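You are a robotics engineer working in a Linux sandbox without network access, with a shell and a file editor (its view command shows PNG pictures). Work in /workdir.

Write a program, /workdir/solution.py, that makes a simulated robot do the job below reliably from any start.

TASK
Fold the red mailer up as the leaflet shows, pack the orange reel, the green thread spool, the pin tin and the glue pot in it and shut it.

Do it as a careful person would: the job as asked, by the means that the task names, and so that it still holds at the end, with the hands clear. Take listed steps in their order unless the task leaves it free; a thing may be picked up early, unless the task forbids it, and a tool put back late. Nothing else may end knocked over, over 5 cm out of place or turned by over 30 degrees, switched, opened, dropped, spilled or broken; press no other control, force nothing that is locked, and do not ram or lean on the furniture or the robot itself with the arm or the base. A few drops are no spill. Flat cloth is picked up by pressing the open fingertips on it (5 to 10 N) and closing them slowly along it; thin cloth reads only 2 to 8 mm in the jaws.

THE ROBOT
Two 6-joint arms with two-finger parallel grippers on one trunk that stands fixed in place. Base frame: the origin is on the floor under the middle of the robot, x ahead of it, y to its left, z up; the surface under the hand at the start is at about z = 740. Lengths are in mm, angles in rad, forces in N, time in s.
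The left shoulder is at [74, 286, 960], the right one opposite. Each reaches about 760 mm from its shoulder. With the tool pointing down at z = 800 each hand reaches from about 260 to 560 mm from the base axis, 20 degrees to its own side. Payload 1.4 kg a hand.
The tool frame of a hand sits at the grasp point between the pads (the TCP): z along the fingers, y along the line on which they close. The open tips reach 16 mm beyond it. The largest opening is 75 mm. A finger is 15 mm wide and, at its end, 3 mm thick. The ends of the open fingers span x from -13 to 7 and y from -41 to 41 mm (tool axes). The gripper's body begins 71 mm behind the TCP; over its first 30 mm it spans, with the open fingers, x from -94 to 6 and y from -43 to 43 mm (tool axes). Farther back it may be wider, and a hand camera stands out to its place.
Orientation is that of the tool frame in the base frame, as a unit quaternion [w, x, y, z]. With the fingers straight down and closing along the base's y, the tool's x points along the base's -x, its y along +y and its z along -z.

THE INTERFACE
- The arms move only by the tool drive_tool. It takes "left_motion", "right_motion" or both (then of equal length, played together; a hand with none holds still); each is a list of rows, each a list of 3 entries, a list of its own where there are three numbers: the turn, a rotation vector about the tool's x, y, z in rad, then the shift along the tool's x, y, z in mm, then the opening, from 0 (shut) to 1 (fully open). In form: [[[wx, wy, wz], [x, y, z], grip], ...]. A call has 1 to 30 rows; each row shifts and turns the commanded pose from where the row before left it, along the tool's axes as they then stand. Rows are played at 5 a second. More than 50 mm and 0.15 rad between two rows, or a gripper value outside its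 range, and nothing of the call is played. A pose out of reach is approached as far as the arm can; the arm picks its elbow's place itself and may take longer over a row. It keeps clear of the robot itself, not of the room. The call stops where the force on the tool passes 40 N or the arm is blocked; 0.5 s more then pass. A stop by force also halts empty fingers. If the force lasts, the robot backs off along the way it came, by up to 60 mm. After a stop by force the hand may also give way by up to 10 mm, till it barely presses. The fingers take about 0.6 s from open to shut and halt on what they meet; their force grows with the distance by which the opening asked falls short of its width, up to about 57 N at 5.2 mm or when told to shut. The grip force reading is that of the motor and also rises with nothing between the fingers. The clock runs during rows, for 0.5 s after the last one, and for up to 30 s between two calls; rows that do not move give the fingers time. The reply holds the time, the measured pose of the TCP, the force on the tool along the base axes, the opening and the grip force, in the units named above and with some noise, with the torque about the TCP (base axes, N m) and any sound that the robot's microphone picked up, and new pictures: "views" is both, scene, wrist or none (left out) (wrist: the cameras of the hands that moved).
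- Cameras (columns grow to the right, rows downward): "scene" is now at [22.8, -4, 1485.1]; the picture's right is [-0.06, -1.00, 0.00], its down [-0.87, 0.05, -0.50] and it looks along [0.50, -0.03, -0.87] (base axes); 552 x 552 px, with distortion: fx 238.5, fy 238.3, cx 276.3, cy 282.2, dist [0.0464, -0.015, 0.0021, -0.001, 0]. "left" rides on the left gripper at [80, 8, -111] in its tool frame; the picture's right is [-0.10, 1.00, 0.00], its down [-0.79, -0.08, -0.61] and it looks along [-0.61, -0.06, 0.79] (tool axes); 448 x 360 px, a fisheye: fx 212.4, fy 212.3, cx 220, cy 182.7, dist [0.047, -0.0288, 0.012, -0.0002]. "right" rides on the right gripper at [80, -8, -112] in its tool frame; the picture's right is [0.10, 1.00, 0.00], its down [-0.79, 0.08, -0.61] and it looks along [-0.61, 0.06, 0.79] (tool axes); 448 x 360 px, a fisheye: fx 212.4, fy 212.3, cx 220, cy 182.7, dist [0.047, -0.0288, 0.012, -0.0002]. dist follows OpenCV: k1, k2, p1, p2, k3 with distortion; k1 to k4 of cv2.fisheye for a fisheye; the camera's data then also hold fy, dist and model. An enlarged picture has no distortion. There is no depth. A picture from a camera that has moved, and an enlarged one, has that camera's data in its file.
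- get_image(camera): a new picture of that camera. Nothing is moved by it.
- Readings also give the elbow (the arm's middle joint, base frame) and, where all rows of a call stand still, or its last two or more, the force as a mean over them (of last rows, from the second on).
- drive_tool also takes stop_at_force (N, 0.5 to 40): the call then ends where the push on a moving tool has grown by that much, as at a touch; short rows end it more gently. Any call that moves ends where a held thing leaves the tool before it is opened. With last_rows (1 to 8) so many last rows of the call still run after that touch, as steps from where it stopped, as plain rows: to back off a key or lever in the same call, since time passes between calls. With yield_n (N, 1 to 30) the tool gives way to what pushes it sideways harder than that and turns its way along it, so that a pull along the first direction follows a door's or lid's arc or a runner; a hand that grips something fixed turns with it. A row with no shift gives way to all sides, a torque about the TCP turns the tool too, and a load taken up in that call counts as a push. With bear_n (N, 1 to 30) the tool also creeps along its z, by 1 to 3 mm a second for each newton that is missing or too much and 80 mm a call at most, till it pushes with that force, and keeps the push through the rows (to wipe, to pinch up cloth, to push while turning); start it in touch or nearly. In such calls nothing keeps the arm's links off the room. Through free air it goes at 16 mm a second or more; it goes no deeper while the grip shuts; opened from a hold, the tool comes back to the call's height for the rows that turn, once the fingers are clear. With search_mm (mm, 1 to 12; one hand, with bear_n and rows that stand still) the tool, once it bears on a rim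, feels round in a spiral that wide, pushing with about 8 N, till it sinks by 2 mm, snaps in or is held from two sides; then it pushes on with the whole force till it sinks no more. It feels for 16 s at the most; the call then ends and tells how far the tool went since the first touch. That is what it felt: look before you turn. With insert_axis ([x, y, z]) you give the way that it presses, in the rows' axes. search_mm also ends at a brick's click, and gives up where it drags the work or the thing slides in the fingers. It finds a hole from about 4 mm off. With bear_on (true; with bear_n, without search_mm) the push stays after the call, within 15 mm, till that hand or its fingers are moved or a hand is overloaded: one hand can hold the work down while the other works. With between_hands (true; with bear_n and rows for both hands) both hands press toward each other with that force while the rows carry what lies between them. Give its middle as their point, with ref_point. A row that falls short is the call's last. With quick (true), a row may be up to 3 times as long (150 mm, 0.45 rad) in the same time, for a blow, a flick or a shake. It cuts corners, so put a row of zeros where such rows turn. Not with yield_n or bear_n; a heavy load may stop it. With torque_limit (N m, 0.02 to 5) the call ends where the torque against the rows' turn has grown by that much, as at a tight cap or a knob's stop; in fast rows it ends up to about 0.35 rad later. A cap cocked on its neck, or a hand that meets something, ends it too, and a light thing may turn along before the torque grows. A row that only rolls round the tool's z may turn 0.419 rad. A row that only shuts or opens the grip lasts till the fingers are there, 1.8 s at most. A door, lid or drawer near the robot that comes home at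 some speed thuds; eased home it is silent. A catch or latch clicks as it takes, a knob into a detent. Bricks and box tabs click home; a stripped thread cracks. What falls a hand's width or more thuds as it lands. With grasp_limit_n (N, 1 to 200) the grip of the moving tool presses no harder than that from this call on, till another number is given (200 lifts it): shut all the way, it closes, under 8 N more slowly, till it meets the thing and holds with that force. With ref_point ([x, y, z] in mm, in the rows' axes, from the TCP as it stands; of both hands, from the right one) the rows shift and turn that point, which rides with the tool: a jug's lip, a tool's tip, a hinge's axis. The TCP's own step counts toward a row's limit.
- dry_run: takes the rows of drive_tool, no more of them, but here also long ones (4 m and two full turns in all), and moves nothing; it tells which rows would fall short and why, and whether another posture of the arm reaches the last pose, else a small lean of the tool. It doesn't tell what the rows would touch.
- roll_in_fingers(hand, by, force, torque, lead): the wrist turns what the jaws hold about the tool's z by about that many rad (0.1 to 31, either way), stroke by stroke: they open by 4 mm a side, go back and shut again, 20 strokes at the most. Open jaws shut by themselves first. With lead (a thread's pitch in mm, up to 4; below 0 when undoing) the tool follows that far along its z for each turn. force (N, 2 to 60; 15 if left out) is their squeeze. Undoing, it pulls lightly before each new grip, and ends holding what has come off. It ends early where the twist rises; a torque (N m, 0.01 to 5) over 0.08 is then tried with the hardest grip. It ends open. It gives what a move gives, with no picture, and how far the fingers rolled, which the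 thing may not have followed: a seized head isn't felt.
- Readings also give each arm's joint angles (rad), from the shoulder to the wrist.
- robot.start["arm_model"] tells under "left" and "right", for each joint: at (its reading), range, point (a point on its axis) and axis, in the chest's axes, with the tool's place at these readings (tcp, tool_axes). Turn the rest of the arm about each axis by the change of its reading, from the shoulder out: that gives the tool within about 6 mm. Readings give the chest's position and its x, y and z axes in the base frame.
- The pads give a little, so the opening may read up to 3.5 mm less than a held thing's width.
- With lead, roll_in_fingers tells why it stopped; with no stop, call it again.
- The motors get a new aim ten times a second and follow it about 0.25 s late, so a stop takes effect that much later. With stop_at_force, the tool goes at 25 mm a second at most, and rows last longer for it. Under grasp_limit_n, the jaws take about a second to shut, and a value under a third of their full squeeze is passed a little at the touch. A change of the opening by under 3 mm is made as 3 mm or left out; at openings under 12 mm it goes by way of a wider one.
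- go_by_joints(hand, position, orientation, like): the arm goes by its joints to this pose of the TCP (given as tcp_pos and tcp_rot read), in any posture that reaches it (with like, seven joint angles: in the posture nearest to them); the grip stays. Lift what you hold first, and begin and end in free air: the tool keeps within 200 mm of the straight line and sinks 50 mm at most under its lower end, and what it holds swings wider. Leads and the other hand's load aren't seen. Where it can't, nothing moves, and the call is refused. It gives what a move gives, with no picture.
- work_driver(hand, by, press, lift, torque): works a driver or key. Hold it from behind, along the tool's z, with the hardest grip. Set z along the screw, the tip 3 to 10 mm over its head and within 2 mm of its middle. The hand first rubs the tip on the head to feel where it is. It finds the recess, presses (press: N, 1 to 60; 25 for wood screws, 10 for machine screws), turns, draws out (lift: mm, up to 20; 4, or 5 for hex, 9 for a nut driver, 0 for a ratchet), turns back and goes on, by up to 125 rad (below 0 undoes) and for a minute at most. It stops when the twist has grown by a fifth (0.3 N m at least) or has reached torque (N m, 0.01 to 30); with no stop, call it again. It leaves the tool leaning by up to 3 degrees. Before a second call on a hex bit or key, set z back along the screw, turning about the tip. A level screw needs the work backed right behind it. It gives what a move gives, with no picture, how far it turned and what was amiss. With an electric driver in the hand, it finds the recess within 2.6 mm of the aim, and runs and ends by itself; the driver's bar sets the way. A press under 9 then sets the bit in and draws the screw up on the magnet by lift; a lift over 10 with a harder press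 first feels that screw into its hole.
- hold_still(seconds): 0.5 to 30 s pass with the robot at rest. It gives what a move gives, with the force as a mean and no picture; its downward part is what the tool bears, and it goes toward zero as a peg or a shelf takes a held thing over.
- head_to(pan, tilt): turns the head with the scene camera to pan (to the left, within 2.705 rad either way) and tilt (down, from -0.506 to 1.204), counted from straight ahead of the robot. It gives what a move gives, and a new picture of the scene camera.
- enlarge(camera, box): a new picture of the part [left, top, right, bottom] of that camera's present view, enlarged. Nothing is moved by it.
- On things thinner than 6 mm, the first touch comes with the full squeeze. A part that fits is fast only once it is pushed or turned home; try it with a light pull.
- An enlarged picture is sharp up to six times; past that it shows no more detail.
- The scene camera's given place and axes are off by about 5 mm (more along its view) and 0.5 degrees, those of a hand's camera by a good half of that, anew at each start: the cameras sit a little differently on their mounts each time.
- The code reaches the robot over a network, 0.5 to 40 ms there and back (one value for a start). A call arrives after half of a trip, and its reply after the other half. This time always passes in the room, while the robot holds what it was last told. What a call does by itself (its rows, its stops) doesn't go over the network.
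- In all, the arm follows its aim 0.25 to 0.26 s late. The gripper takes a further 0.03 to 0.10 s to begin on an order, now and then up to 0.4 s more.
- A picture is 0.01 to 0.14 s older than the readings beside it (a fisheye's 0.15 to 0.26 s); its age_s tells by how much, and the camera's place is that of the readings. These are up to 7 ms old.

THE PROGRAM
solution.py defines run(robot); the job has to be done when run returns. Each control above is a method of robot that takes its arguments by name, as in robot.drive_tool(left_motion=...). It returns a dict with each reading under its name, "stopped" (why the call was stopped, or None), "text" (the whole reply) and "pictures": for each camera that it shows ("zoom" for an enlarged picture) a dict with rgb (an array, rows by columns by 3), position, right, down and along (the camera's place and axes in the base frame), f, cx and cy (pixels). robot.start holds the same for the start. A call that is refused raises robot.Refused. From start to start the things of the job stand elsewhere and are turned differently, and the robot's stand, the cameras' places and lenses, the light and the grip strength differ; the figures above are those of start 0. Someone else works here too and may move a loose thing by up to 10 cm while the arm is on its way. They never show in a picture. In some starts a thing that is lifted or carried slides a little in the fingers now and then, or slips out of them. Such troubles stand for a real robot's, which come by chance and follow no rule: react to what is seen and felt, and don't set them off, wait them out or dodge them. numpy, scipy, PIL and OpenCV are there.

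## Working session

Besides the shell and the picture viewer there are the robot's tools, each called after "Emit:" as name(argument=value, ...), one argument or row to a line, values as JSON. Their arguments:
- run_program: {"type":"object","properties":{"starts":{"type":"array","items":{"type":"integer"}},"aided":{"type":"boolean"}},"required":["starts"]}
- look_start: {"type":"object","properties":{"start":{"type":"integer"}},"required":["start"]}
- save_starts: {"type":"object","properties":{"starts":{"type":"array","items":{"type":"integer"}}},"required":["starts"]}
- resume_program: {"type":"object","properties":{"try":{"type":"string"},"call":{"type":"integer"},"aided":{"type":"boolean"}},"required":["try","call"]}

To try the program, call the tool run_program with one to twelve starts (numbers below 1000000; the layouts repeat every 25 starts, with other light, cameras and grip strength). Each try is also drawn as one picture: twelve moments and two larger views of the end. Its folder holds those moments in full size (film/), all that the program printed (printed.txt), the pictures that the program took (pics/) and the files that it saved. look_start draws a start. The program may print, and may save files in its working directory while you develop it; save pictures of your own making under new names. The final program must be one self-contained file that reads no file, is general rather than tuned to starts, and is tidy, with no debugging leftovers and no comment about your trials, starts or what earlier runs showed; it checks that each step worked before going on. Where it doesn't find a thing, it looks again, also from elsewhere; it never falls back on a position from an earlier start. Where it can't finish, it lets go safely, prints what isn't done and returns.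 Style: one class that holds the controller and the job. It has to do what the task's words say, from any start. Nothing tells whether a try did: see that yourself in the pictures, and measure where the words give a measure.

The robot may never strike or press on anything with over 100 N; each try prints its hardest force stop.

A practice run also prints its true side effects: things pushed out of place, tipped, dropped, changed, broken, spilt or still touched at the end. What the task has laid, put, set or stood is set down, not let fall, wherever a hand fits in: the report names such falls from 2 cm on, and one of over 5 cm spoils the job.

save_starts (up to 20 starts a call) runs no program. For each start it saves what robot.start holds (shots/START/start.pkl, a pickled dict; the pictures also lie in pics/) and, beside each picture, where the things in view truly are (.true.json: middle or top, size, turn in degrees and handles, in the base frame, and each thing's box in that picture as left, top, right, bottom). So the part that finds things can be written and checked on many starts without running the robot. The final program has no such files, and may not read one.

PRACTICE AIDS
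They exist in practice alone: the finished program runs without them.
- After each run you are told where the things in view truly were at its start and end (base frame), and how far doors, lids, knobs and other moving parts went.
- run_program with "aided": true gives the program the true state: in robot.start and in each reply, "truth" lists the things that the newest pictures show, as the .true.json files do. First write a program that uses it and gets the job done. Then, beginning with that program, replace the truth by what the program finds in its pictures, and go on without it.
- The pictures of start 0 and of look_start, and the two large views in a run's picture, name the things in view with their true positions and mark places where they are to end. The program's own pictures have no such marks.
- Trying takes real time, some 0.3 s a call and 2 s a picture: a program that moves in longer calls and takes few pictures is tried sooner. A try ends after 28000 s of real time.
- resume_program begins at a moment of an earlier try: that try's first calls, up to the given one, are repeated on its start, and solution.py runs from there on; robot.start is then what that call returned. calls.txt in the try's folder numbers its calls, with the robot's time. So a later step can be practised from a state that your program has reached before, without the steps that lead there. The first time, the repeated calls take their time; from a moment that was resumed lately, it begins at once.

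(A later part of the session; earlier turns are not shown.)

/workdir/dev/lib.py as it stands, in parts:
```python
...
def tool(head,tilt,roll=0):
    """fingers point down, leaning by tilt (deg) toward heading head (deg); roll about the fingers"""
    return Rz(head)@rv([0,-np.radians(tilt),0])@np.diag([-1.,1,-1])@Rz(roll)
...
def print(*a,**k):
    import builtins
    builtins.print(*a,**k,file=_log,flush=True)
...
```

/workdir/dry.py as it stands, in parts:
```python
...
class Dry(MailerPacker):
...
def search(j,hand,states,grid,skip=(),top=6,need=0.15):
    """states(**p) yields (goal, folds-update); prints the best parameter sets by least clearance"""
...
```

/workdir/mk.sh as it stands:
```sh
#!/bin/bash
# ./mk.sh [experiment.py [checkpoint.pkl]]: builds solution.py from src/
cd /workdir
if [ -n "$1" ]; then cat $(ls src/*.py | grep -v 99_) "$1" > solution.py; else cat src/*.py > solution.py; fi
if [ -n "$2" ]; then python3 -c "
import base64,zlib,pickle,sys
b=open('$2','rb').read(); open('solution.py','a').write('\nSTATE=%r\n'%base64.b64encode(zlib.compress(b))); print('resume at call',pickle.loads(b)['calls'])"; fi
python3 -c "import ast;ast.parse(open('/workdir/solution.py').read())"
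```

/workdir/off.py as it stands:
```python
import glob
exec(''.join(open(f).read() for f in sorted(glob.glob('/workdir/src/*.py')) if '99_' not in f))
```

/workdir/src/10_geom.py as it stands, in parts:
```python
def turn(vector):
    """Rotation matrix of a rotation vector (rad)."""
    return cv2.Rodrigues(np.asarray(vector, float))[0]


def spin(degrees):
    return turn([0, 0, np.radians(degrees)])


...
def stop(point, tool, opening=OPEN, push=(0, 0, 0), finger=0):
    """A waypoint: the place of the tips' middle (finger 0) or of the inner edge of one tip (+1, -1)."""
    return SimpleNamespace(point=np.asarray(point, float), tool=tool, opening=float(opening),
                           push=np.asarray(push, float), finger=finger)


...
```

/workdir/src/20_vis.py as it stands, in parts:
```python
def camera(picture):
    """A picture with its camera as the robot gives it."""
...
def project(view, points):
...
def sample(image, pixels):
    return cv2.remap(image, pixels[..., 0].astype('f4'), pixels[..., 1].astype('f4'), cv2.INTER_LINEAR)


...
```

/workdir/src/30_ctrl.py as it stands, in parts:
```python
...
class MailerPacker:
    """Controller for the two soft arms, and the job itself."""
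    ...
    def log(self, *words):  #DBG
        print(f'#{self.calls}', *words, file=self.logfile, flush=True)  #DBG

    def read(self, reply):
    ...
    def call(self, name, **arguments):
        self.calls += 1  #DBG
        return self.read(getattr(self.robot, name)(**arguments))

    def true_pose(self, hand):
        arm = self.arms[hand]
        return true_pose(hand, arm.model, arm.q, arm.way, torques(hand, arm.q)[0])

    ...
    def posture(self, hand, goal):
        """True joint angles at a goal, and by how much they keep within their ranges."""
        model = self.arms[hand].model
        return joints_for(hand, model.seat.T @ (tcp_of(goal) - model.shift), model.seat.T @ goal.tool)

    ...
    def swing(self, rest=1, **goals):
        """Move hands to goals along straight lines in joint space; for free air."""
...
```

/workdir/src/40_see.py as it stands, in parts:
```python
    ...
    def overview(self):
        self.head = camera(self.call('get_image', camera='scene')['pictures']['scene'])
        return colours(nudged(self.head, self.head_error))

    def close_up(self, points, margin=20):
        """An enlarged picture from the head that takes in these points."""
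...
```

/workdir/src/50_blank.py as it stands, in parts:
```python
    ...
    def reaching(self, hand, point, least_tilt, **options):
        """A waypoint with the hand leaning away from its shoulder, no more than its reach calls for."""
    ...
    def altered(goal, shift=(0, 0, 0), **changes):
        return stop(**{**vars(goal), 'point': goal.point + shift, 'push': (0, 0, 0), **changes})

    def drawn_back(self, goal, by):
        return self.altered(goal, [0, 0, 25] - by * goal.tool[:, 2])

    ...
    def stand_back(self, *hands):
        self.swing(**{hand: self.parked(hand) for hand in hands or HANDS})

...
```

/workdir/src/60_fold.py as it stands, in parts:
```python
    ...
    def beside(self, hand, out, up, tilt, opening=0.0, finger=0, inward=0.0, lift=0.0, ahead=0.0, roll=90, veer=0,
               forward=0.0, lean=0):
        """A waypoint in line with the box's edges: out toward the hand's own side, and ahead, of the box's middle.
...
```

View /workdir/pics/m1.png

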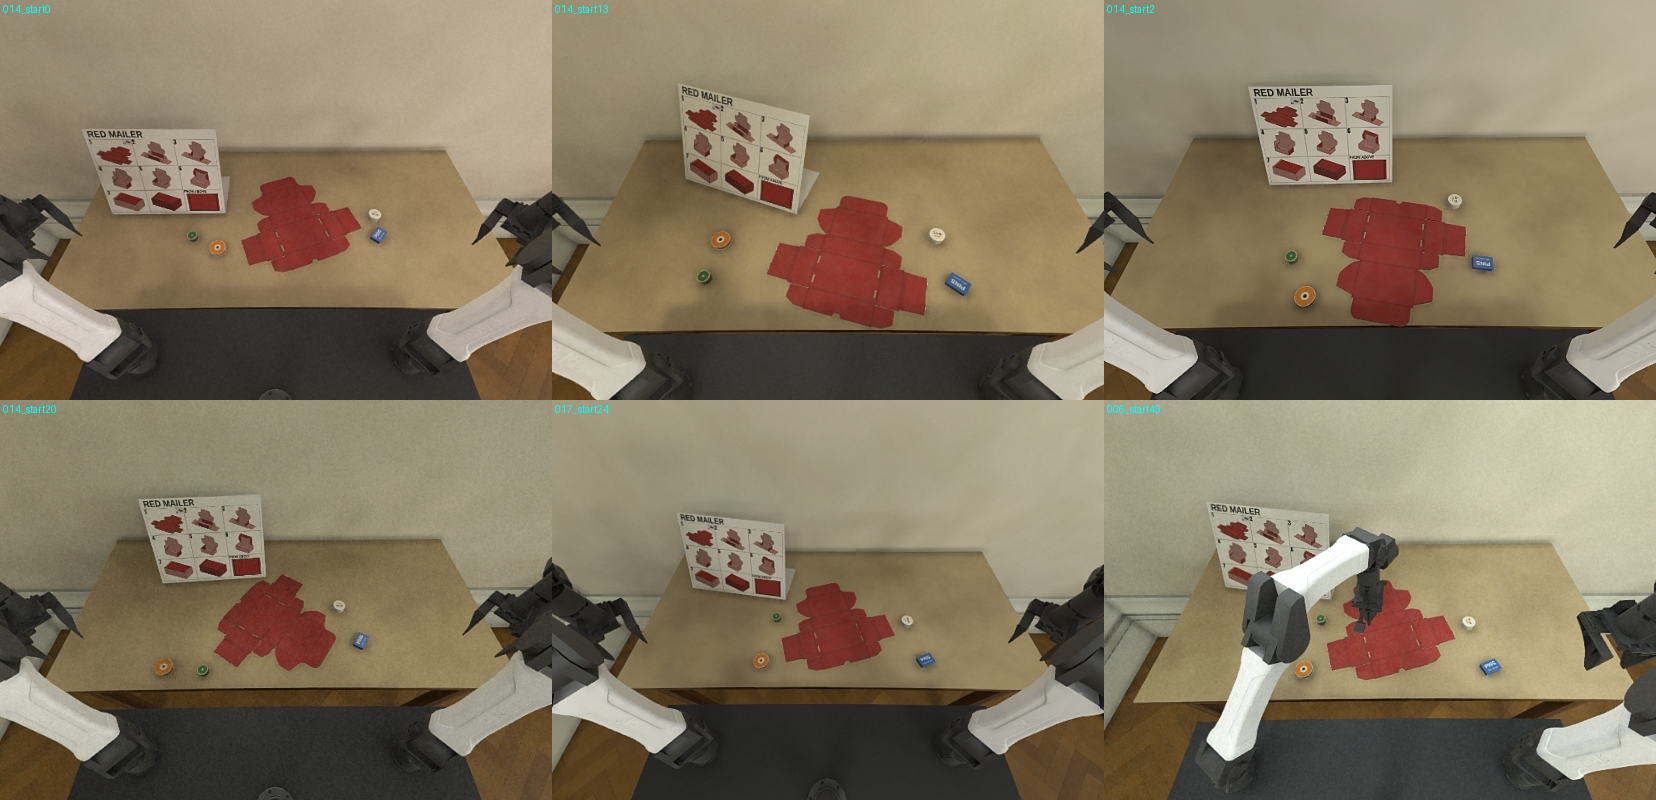

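```bash
cd /workdir && cat > t2.py <<'E'
exec(open('dry.py').read())
j=Dry([410,0,-90],front=91,back=91,flap=26,ear=88,outer=90,top=90,inner=90,wing=90)
def S(out,ahead,w):
    def st(tilt,veer):
        g=j.beside('right',out,8,tilt,w+12,ahead=ahead,roll=0,veer=veer); d=g.tool[:,2]
        g=j.altered(g,4*d*[1,1,0])
        for by in (0,30,60): yield j.altered(g,-by*d+[0,0,by*0.25]),{}
    print((out,ahead,w)); search(j,'right',st,dict(tilt=range(15,50,5),veer=range(30,101,10)),skip=[('finger','floor'),('finger','table')],top=2)
for a in [(30,21,54),(36,18,54),(42,15,54),(30,28,56),(48,-18,44),(52,-21,34),(20,-20,44),(45,15,38)]: S(*a)
E
time python3 t2.py
```

```text
(30, 21, 54)
(0.0, 0.79, 'finger/back@0', {'tilt': 15, 'veer': 30})
(0.0, 0.81, 'finger/back@0', {'tilt': 15, 'veer': 40})
(36, 18, 54)
(0.0, 0.8, 'finger/back@0', {'tilt': 15, 'veer': 30})
(0.0, 0.81, 'finger/back@0', {'tilt': 15, 'veer': 40})
(42, 15, 54)
(0.0, 0.81, 'finger/back@0', {'tilt': 15, 'veer': 30})
(0.0, 0.8, 'finger/back@0', {'tilt': 15, 'veer': 40})
(30, 28, 56)
(0.0, 0.77, 'finger/back@0', {'tilt': 15, 'veer': 30})
(0.0, 0.79, 'finger/back@0', {'tilt': 15, 'veer': 40})
(48, -18, 44)
(0.0, 0.72, 'finger/front@0', {'tilt': 15, 'veer': 30})
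(0.0, 0.63, 'finger/front@0', {'tilt': 15, 'veer': 40})
(52, -21, 34)
(0.0, 0.71, 'finger/front@0', {'tilt': 15, 'veer': 30})
(0.0, 0.62, 'finger/front@0', {'tilt': 15, 'veer': 40})
(20, -20, 44)
(0.6, 0.28, 'wrist/flap@0', {'tilt': 25, 'veer': 90})
(0.0, 0.71, 'finger/front@0', {'tilt': 15, 'veer': 30})
(45, 15, 38)
(0.0, 0.82, 'finger/back@0', {'tilt': 15, 'veer': 30})
(0.0, 0.8, 'finger/back@0', {'tilt': 15, 'veer': 40})
real	0m9.706s
user	0m9.662s
sys	0m0.092s
```

```bash
cd /workdir && python3 - <<'E'
from PIL import Image
import glob
W=Image.new('RGB',(1500,500))
a=Image.open('shots/2/pics/000_scene.png').crop((170,150,390,330)).resize((610,500),Image.LANCZOS)
b=Image.open('shots/2/pics/000_left.png').resize((622,500),Image.LANCZOS)
c=Image.open('shots/17/pics/000_scene.png').crop((0,240,130,480)).resize((270,500),Image.LANCZOS)
W.paste(a,(0,0)); W.paste(b,(610,0)); W.paste(c,(1232,0)); W.point(lambda v:int(255*(v/255)**0.55)).save('pics/m1.png')
E
```

```text
(no output)
```

View /workdir/pics/m1.png

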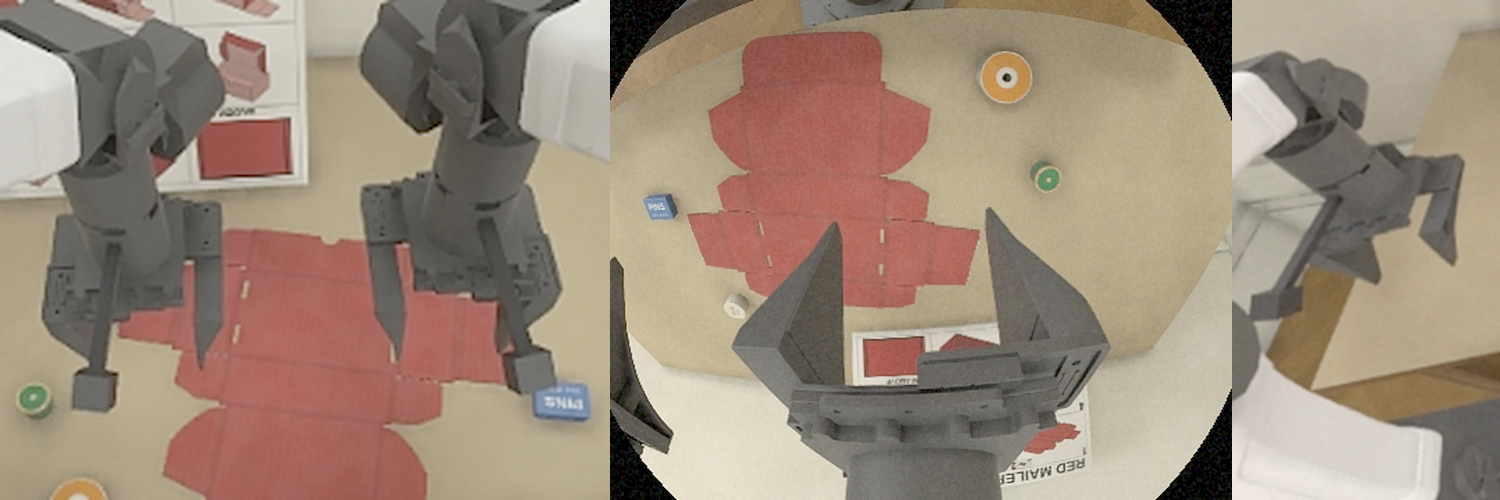

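```bash
cd /workdir && cat > ex/c1.py <<'E'

def run(robot):
    j=MailerPacker(robot)
    j.call('head_to',pan=0,tilt=1.0); j.stand_back(); j.overview()
    for n in ('orange reel','green thread spool','pin tin','glue pot'):
        if n in j.truth:
            c=np.array(j.truth[n]['centre']); j.log(n,c,j.truth[n]['yaw']); j.close_up(c+np.array([[-60,-60,0],[60,60,0]]),8)
    for hand,n in (('left','orange reel'),('left','green thread spool'),('right','glue pot'),('right','pin tin')):
        c=np.array(j.truth[n]['centre']); g=j.reaching(hand,c+[0,0,10],30)
        if j.posture(hand,g)[1]>0.05:
            j.swing(rest=2,**{hand:j.drawn_back(g,50)}); j.call('get_image',camera=hand)
        if n[0] in 'gp' and n!='glue pot': j.stand_back(hand)
    g=stop([400,60,1000],spin(90)@turn([0,-np.pi/2,0])@np.diag([-1.,1,-1])@spin(35),60)
    j.log(j.posture('right',g)[1]); j.swing(rest=2,right=g)
    pickle.dump((j.true_pose('right'),j.arms['right'].width),open('hand.pkl','wb')); j.close_up(g.point+np.array([[-60,20,0],[60,-130,0]]),10)
E
./mk.sh ex/c1.py
```

```text
(no output)
```

Emit:
run_program(
  starts=[1,10,12],
  aided=true,
)

```text
start 1: the program ran to its end; ended at 34 s after 21 calls; force stops 0; side effects: none; picture: runs/062_start1/film.png
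truly, at the start (base frame, mm): red mailer middle [479.0, -229.0, 741.0], turned -32.0 degrees; orange reel middle [315.0, -1.0, 748.0], turned -70.0 degrees; red mailer inside top [481.0, -226.0, 743.0], turned -32.0 degrees; green thread spool middle [376.0, 106.0, 753.0], turned -172.0 degrees; pin tin middle [357.0, -501.0, 748.0], turned 108.0 degrees; glue pot middle [519.0, -448.0, 753.0], turned 169.0 degrees; red mailer left front ear middle [336.0, -240.0, 741.0], turned to -0.0 degrees (shut 90.0, open 0.0); red mailer left inner wall middle [319.0, -129.0, 741.0], turned to 0.0 degrees (shut 90.0, open 0.0); red mailer front wall middle [433.0, -302.0, 741.0], turned to 0.0 degrees (shut 90.0, open 0.0); red mailer left wall top middle [347.0, -147.0, 741.0], turned to 0.0 degrees (shut 90.0, open 0.0); red mailer left outer wall middle [374.0, -164.0, 741.0], turned to -0.0 degrees (shut 90.0, open 0.0); red mailer left back ear middle [426.0, -97.0, 741.0], turned to 0.0 degrees (shut 90.0, open 0.0); red mailer left lid wing middle [482.0, -29.0, 741.0], turned to 0.0 degrees (shut 90.0, open 0.0); red mailer right front ear middle [531.0, -362.0, 741.0], turned to -0.0 degrees (shut 90.0, open 0.0); red mailer back wall middle [524.0, -156.0, 741.0], turned to -0.0 degrees (shut 90.0, open 0.0); red mailer right outer wall middle [583.0, -295.0, 741.0], turned to -0.0 degrees (shut 90.0, open 0.0)
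truly, at the end (base frame, mm): red mailer middle [479.0, -229.0, 741.0], turned -32.0 degrees; orange reel middle [315.0, -1.0, 748.0], turned -70.0 degrees; red mailer inside top [481.0, -226.0, 743.0], turned -32.0 degrees; green thread spool middle [376.0, 106.0, 753.0], turned -172.0 degrees; pin tin middle [357.0, -501.0, 748.0], turned 108.0 degrees; glue pot middle [519.0, -448.0, 753.0], turned 169.0 degrees; red mailer left lid wing middle [482.0, -29.0, 741.0], turned to 0.0 degrees (shut 90.0, open 0.0); red mailer left back ear middle [426.0, -97.0, 741.0], turned to 0.0 degrees (shut 90.0, open 0.0); red mailer left inner wall middle [319.0, -129.0, 741.0], turned to 0.0 degrees (shut 90.0, open 0.0); red mailer left wall top middle [347.0, -147.0, 741.0], turned to 0.0 degrees (shut 90.0, open 0.0); red mailer lid middle [569.0, -85.0, 741.0], turned to -0.0 degrees (shut 90.0, open 0.0); red mailer left outer wall middle [374.0, -164.0, 741.0], turned to -0.0 degrees (shut 90.0, open 0.0); red mailer tuck flap middle [612.0, -17.0, 741.0], turned to -0.0 degrees (shut 90.0, open 0.0); red mailer back wall middle [524.0, -156.0, 741.0], turned to -0.0 degrees (shut 90.0, open 0.0); red mailer left front ear middle [336.0, -240.0, 741.0], turned to -0.0 degrees (shut 90.0, open 0.0); red mailer right lid wing middle [657.0, -139.0, 741.0], turned to 0.0 degrees (shut 90.0, open 0.0)
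truly, parts that move: red mailer left front ear turns from 90 (shut) to 0 (open) degrees: -0 at the start, -0 to -0 on the way, -0 at the end; red mailer left inner wall turns from 90 (shut) to 0 (open) degrees: 0 at the start, 0 to 0 on the way, 0 at the end; red mailer front wall turns from 90 (shut) to 0 (open) degrees: 0 at the start, 0 to 0 on the way, 0 at the end; red mailer left wall top turns from 90 (shut) to 0 (open) degrees: 0 at the start, 0 to 0 on the way, 0 at the end; red mailer left outer wall turns from 90 (shut) to 0 (open) degrees: -0 at the start, -0 to -0 on the way, -0 at the end; red mailer left back ear turns from 90 (shut) to 0 (open) degrees: 0 at the start, 0 to 0 on the way, 0 at the end; red mailer left lid wing turns from 90 (shut) to 0 (open) degrees: 0 at the start, 0 to 0 on the way, 0 at the end; red mailer right front ear turns from 90 (shut) to 0 (open) degrees: -0 at the start, -0 to -0 on the way, -0 at the end

start 10: the program ran to its end; ended at 27 s after 19 calls; force stops 0; side effects: none; picture: runs/062_start10/film.png
truly, at the start (base frame, mm): red mailer middle [476.0, 43.0, 741.0], turned 158.0 degrees; orange reel middle [419.0, 251.0, 748.0], turned 119.0 degrees; red mailer inside top [475.0, 39.0, 743.0], turned 158.0 degrees; green thread spool middle [546.0, 239.0, 753.0], turned -1.0 degrees; pin tin middle [764.0, -145.0, 748.0], turned -47.0 degrees; glue pot middle [511.0, -327.0, 753.0], turned -135.0 degrees; red mailer tuck flap middle [383.0, -190.0, 741.0], turned to -0.0 degrees (shut 90.0, open 0.0); red mailer right front ear middle [402.0, 164.0, 741.0], turned to -0.0 degrees (shut 90.0, open 0.0); red mailer lid middle [413.0, -115.0, 741.0], turned to -0.0 degrees (shut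 90.0, open 0.0); red mailer right inner wall middle [302.0, 113.0, 741.0], turned to -0.0 degrees (shut 90.0, open 0.0); red mailer right wall top middle [332.0, 101.0, 741.0], turned to -0.0 degrees (shut 90.0, open 0.0); red mailer right lid wing middle [316.0, -77.0, 741.0], turned to 0.0 degrees (shut 90.0, open 0.0); red mailer right outer wall middle [362.0, 89.0, 741.0], turned to -0.0 degrees (shut 90.0, open 0.0); red mailer left lid wing middle [509.0, -155.0, 741.0], turned to 0.0 degrees (shut 90.0, open 0.0); red mailer back wall middle [444.0, -37.0, 741.0], turned to -0.0 degrees (shut 90.0, open 0.0); red mailer front wall middle [508.0, 122.0, 741.0], turned to 0.0 degrees (shut 90.0, open 0.0)
truly, at the end (base frame, mm): red mailer middle [476.0, 43.0, 741.0], turned 158.0 degrees; orange reel middle [419.0, 251.0, 748.0], turned 119.0 degrees; red mailer inside top [475.0, 39.0, 743.0], turned 158.0 degrees; green thread spool middle [546.0, 239.0, 753.0], turned -1.0 degrees; pin tin middle [764.0, -145.0, 748.0], turned -47.0 degrees; glue pot middle [511.0, -327.0, 753.0], turned -135.0 degrees; red mailer right outer wall middle [362.0, 89.0, 741.0], turned to -0.0 degrees (shut 90.0, open 0.0); red mailer right back ear middle [338.0, 7.0, 741.0], turned to 0.0 degrees (shut 90.0, open 0.0); red mailer right wall top middle [332.0, 101.0, 741.0], turned to -0.0 degrees (shut 90.0, open 0.0); red mailer back wall middle [444.0, -37.0, 741.0], turned to -0.0 degrees (shut 90.0, open 0.0); red mailer right front ear middle [402.0, 164.0, 741.0], turned to -0.0 degrees (shut 90.0, open 0.0); red mailer right inner wall middle [302.0, 113.0, 741.0], turned to -0.0 degrees (shut 90.0, open 0.0); red mailer front wall middle [508.0, 122.0, 741.0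], turned to 0.0 degrees (shut 90.0, open 0.0); red mailer right lid wing middle [316.0, -77.0, 741.0], turned to 0.0 degrees (shut 90.0, open 0.0); red mailer lid middle [413.0, -115.0, 741.0], turned to -0.0 degrees (shut 90.0, open 0.0); red mailer left back ear middle [551.0, -79.0, 741.0], turned to 0.0 degrees (shut 90.0, open 0.0)
truly, parts that move: red mailer tuck flap turns from 90 (shut) to 0 (open) degrees: -0 at the start, -0 to -0 on the way, -0 at the end; red mailer right front ear turns from 90 (shut) to 0 (open) degrees: -0 at the start, -0 to -0 on the way, -0 at the end; red mailer lid turns from 90 (shut) to 0 (open) degrees: -0 at the start, -0 to -0 on the way, -0 at the end; red mailer right inner wall turns from 90 (shut) to 0 (open) degrees: -0 at the start, -0 to -0 on the way, -0 at the end; red mailer right wall top turns from 90 (shut) to 0 (open) degrees: -0 at the start, -0 to -0 on the way, -0 at the end; red mailer right lid wing turns from 90 (shut) to 0 (open) degrees: 0 at the start, 0 to 0 on the way, 0 at the end; red mailer right outer wall turns from 90 (shut) to 0 (open) degrees: -0 at the start, -0 to -0 on the way, -0 at the end; red mailer left lid wing turns from 90 (shut) to 0 (open) degrees: 0 at the start, 0 to 0 on the way, 0 at the end

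start 12: the program ran to its end; ended at 28 s after 19 calls; force stops 0; side effects: none; picture: runs/062_start12/film.png
truly, at the start (base frame, mm): red mailer middle [373.0, -74.0, 741.0], turned 115.0 degrees; orange reel middle [407.0, 182.0, 748.0], turned -148.0 degrees; red mailer inside top [369.0, -76.0, 743.0], turned 115.0 degrees; green thread spool middle [369.0, 300.0, 753.0], turned -48.0 degrees; pin tin middle [464.0, -344.0, 748.0], turned -51.0 degrees; glue pot middle [314.0, -416.0, 753.0], turned 65.0 degrees; red mailer right wall top middle [307.0, 67.0, 741.0], turned to 0.0 degrees (shut 90.0, open 0.0); red mailer right inner wall middle [293.0, 96.0, 741.0], turned to 0.0 degrees (shut 90.0, open 0.0); red mailer right outer wall middle [321.0, 37.0, 741.0], turned to -0.0 degrees (shut 90.0, open 0.0); red mailer right back ear middle [247.0, -6.0, 741.0], turned to 0.0 degrees (shut 90.0, open 0.0); red mailer right front ear middle [401.0, 66.0, 741.0], turned to -0.0 degrees (shut 90.0, open 0.0); red mailer right lid wing middle [174.0, -53.0, 741.0], turned to 0.0 degrees (shut 90.0, open 0.0); red mailer back wall middle [295.0, -111.0, 741.0], turned to -0.0 degrees (shut 90.0, open 0.0); red mailer left back ear middle [345.0, -214.0, 741.0], turned to 0.0 degrees (shut 90.0, open 0.0); red mailer left lid wing middle [262.0, -241.0, 741.0], turned to 0.0 degrees (shut 90.0, open 0.0); red mailer left outer wall middle [425.0, -186.0, 741.0], turned to -0.0 degrees (shut 90.0, open 0.0)
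truly, at the end (base frame, mm): red mailer middle [373.0, -74.0, 741.0], turned 115.0 degrees; orange reel middle [407.0, 182.0, 748.0], turned -148.0 degrees; red mailer inside top [369.0, -76.0, 743.0], turned 115.0 degrees; green thread spool middle [369.0, 300.0, 753.0], turned -48.0 degrees; pin tin middle [464.0, -344.0, 748.0], turned -51.0 degrees; glue pot middle [314.0, -416.0, 753.0], turned 65.0 degrees; red mailer right front ear middle [401.0, 66.0, 741.0], turned to -0.0 degrees (shut 90.0, open 0.0); red mailer right outer wall middle [321.0, 37.0, 741.0], turned to -0.0 degrees (shut 90.0, open 0.0); red mailer right wall top middle [307.0, 67.0, 741.0], turned to 0.0 degrees (shut 90.0, open 0.0); red mailer right inner wall middle [293.0, 96.0, 741.0], turned to 0.0 degrees (shut 90.0, open 0.0); red mailer front wall middle [450.0, -38.0, 741.0], turned to 0.0 degrees (shut 90.0, open 0.0); red mailer right back ear middle [247.0, -6.0, 741.0], turned to 0.0 degrees (shut 90.0, open 0.0); red mailer back wall middle [295.0, -111.0, 741.0], turned to -0.0 degrees (shut 90.0, open 0.0); red mailer left front ear middle [498.0, -142.0, 741.0], turned to -0.0 degrees (shut 90.0, open 0.0); red mailer right lid wing middle [174.0, -53.0, 741.0], turned to 0.0 degrees (shut 90.0, open 0.0); red mailer left outer wall middle [425.0, -186.0, 741.0], turned to -0.0 degrees (shut 90.0, open 0.0)
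truly, parts that move: red mailer right wall top turns from 90 (shut) to 0 (open) degrees: 0 at the start, 0 to 0 on the way, 0 at the end; red mailer right inner wall turns from 90 (shut) to 0 (open) degrees: 0 at the start, 0 to 0 on the way, 0 at the end; red mailer right outer wall turns from 90 (shut) to 0 (open) degrees: -0 at the start, -0 to -0 on the way, -0 at the end; red mailer right back ear turns from 90 (shut) to 0 (open) degrees: 0 at the start, 0 to 0 on the way, 0 at the end; red mailer right front ear turns from 90 (shut) to 0 (open) degrees: -0 at the start, -0 to -0 on the way, -0 at the end; red mailer right lid wing turns from 90 (shut) to 0 (open) degrees: 0 at the start, 0 to 0 on the way, 0 at the end; red mailer back wall turns from 90 (shut) to 0 (open) degrees: -0 at the start, -0 to -0 on the way, -0 at the end; red mailer left back ear turns from 90 (shut) to 0 (open) degrees: 0 at the start, 0 to 0 on the way, 0 at the end
```

```bash
cd /workdir && python3 - <<'E'
from PIL import Image
import glob
W=Image.new('RGB',(1600,1200))
for i,r in enumerate(sorted(glob.glob('runs/062*'))):
    z=sorted(glob.glob(r+'/pics/*_zoom.png')); h=[f for f in sorted(glob.glob(r+'/pics/*_left.png')+glob.glob(r+'/pics/*_right.png')) if '/000' not in f]
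    for k,f in enumerate(z[:4]): W.paste(Image.open(f).resize((200,200)),(k*200,i*400))
    for k,f in enumerate(h): W.paste(Image.open(f).crop((100,30,350,280)).resize((200,200)),(k*200,i*400+200))
    W.paste(Image.open(sorted(glob.glob(r+'/pics/*_scene.png'))[-1]).crop((0,100,552,480)).resize((440,300)),(800,i*400))
    W.paste(Image.open(z[-1]).resize((360,360)).point(lambda v:int(255*(v/255)**0.6)),(1240,i*400))
W.save('pics/m1.png')
E
```

```text
(no output)
```

View /workdir/pics/m1.png

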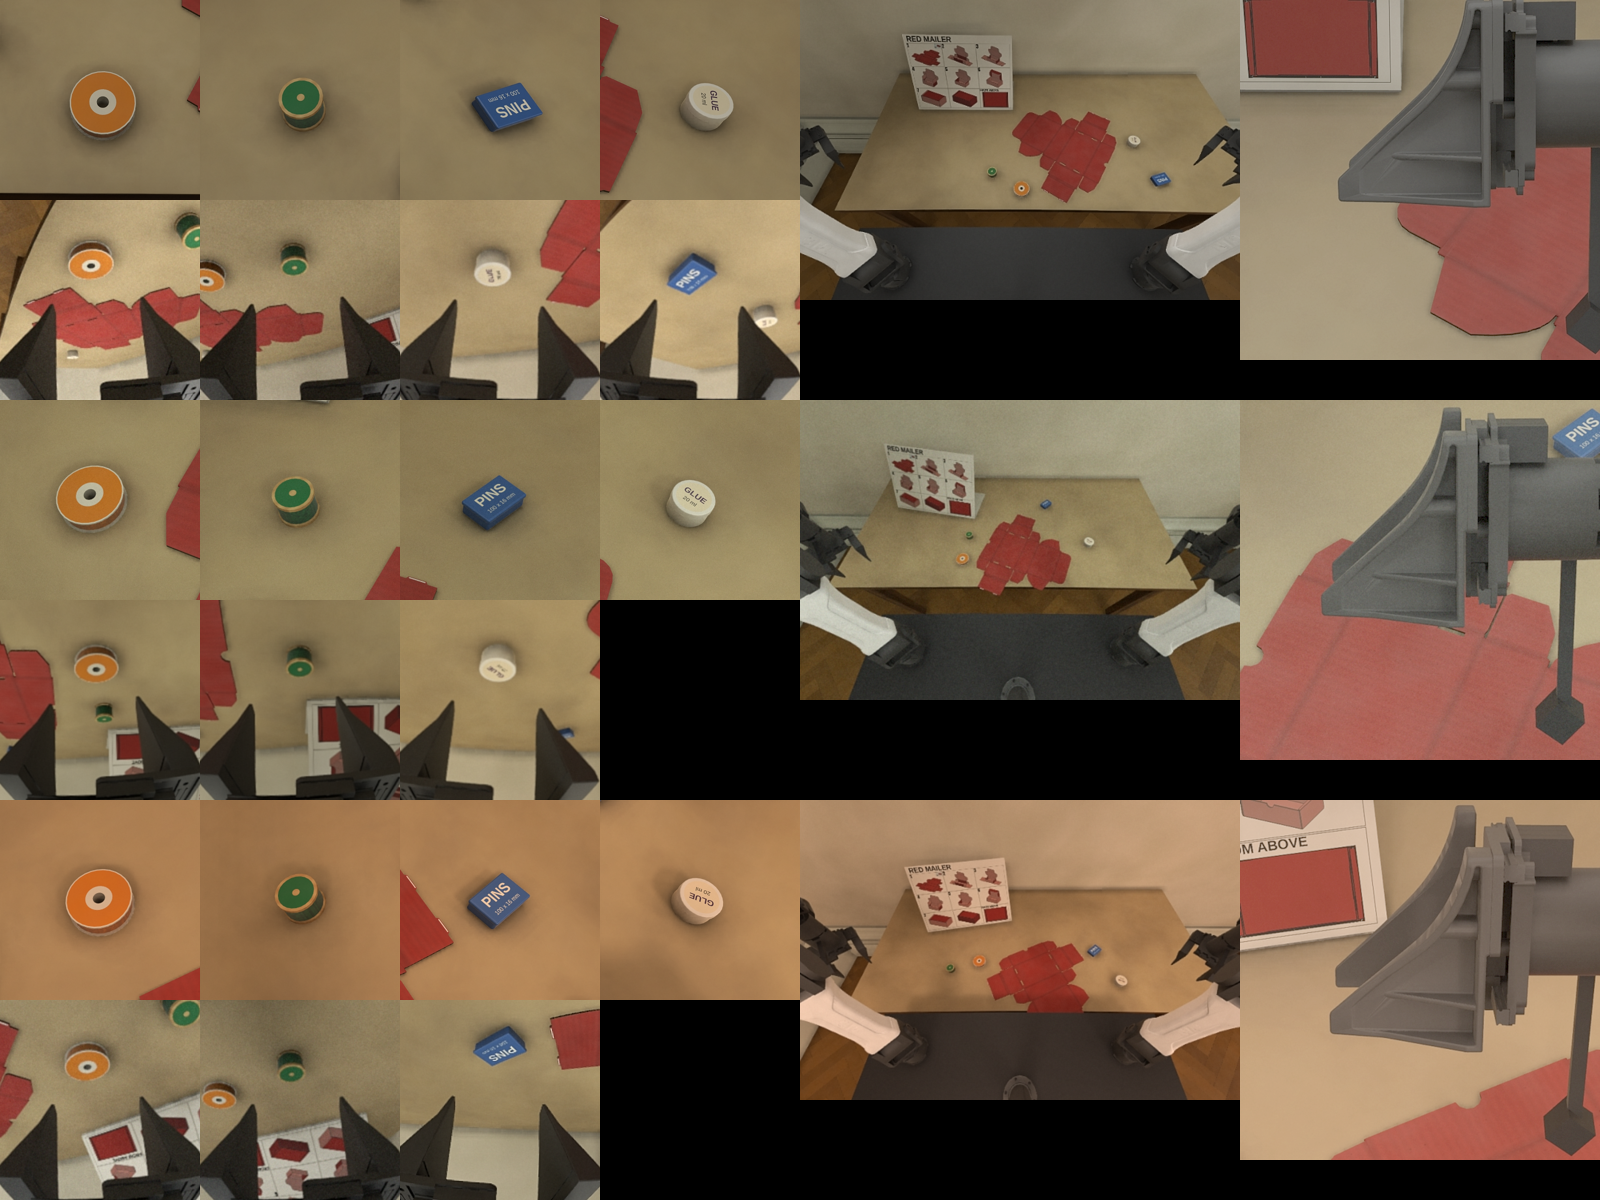

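```bash
cd /workdir && cat > t2.py <<'E'
exec(open('dry.py').read())
import json
def load(png):
    from PIL import Image
    p=json.load(open(png[:-4]+'.json')); p['rgb']=np.array(Image.open(png).convert('RGB')); return camera(p)
rows=[]
for s in range(25):
    T={t['name']:t for f in glob.glob(f'shots/{s}/pics/*.true.json') for t in (lambda d:d if isinstance(d,list) else d['things'])(json.load(open(f)))}
    for c in ('scene','left','right'):
        v=load(f'shots/{s}/pics/000_{c}.png'); r,g,b=np.log(cv2.GaussianBlur(v.rgb.astype('f4'),(0,0),0.7)+2).transpose(2,0,1); t=np.dstack([r-g,g-b,g])
        G=np.stack(np.meshgrid(np.arange(320,560,10.),np.arange(-500,500,10.),[740.]),-1)[:,:,0]
        x=sample(t,project(v,G)).reshape(-1,3); x=x[(x[:,2]>np.percentile(x[:,2],50))&(x[:,0]<0.65)&(x[:,1]>0.1)]
        rows.append(np.median(x,0) if len(x)>50 else [np.nan]*3)
rows=np.array(rows); np.set_printoptions(precision=2); print(np.nanpercentile(rows,[0,5,50,95,100],0))
j=Dry([410,0,-90],front=91,back=91,flap=26,ear=88,outer=90,top=90,inner=90,wing=90)
def S(out,ahead,w):
    def st(tilt,veer):
        g=j.beside('right',out,8,tilt,w+8,ahead=ahead,roll=0,veer=veer); d=g.tool[:,2]
        g=j.altered(g,4*d*[1,1,0])
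        for by in (0,30,60): yield j.altered(g,-by*d+[0,0,by*0.1]),{}
    print((out,ahead,w),end=' '); search(j,'right',st,dict(tilt=range(18,47,4),veer=range(60,101,10)),skip=[('finger','floor'),('finger','table')],top=1)
for a in [(0,18,54),(15,18,54),(25,12,54),(15,5,54),(25,18,38),(32,12,38),(20,-15,44),(30,-15,44),(30,-20,34),(40,-15,34),(0,-20,44),(0,-10,44)]: S(*a)
E
time python3 t2.py
```

```text
[[0.07 0.23 4.68]
 [0.09 0.26 4.72]
 [0.12 0.32 4.93]
 [0.17 0.37 5.15]
 [0.3  0.42 5.17]]
(0, 18, 54) (13.2, 0.31, 'wrist/flap@0', {'tilt': 42, 'veer': 90})
(15, 18, 54) (8.7, 0.32, 'finger/front@0', {'tilt': 42, 'veer': 100})
(25, 12, 54) (2.2, 0.29, 'finger/inner+@0', {'tilt': 42, 'veer': 100})
(15, 5, 54) (3.9, 0.28, 'finger/front@0', {'tilt': 38, 'veer': 100})
(25, 18, 38) (9.6, 0.32, 'finger/inner+@0', {'tilt': 42, 'veer': 100})
(32, 12, 38) (2.9, 0.29, 'finger/inner+@0', {'tilt': 42, 'veer': 100})
(20, -15, 44) (3.2, 0.25, 'finger/front@0', {'tilt': 30, 'veer': 90})
(30, -15, 44) (0.0, 0.48, 'finger/front@0', {'tilt': 18, 'veer': 60})
(30, -20, 34) (0.0, 0.45, 'finger/front@0', {'tilt': 18, 'veer': 60})
(40, -15, 34) (0.0, 0.48, 'finger/front@0', {'tilt': 18, 'veer': 60})
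(0, -20, 44) (0.6, 0.26, 'wrist/flap@0', {'tilt': 26, 'veer': 90})
(0, -10, 44) (3.7, 0.23, 'finger/front@0', {'tilt': 34, 'veer': 90})
real	0m10.027s
user	0m9.857s
sys	0m0.196s
```

```bash
cd /workdir; ls; wc -l src/*; cat mk.sh; cat L.sh
```

```text
L.sh
dev
dry.py
ex
geo.py
mk.sh
mont.py
off.py
pics
runs
shots
solution.py
src
start0
t.py
t2.py
   39 src/00_head.py
   37 src/05_box.py
  124 src/10_geom.py
  171 src/20_vis.py
  193 src/30_ctrl.py
  163 src/40_see.py
   92 src/50_blank.py
  266 src/60_fold.py
   70 src/80_shut.py
 1155 total
#!/bin/bash
# ./mk.sh [experiment.py [checkpoint.pkl]]: builds solution.py from src/
cd /workdir
if [ -n "$1" ]; then cat $(ls src/*.py | grep -v 99_) "$1" > solution.py; else cat src/*.py > solution.py; fi
if [ -n "$2" ]; then python3 -c "
import base64,zlib,pickle,sys
b=open('$2','rb').read(); open('solution.py','a').write('\nSTATE=%r\n'%base64.b64encode(zlib.compress(b))); print('resume at call',pickle.loads(b)['calls'])"; fi
python3 -c "import ast;ast.parse(open('/workdir/solution.py').read())"
#!/bin/bash
# ./L.sh [run prefix] [width]: log of the last (or the given) runs
p=${1:-$(ls /workdir/runs | sort | tail -1 | cut -c1-3)}
for r in /workdir/runs/$p*; do echo "== $(basename $r)"; cat $r/log.txt | sed 's/  */ /g; s/\[ /[/g; s/\.0\([],}) ]\)/\1/g; s/np.float64//g' | cut -c1-${2:-260}; cat $r/printed.txt | tail -12; done
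```

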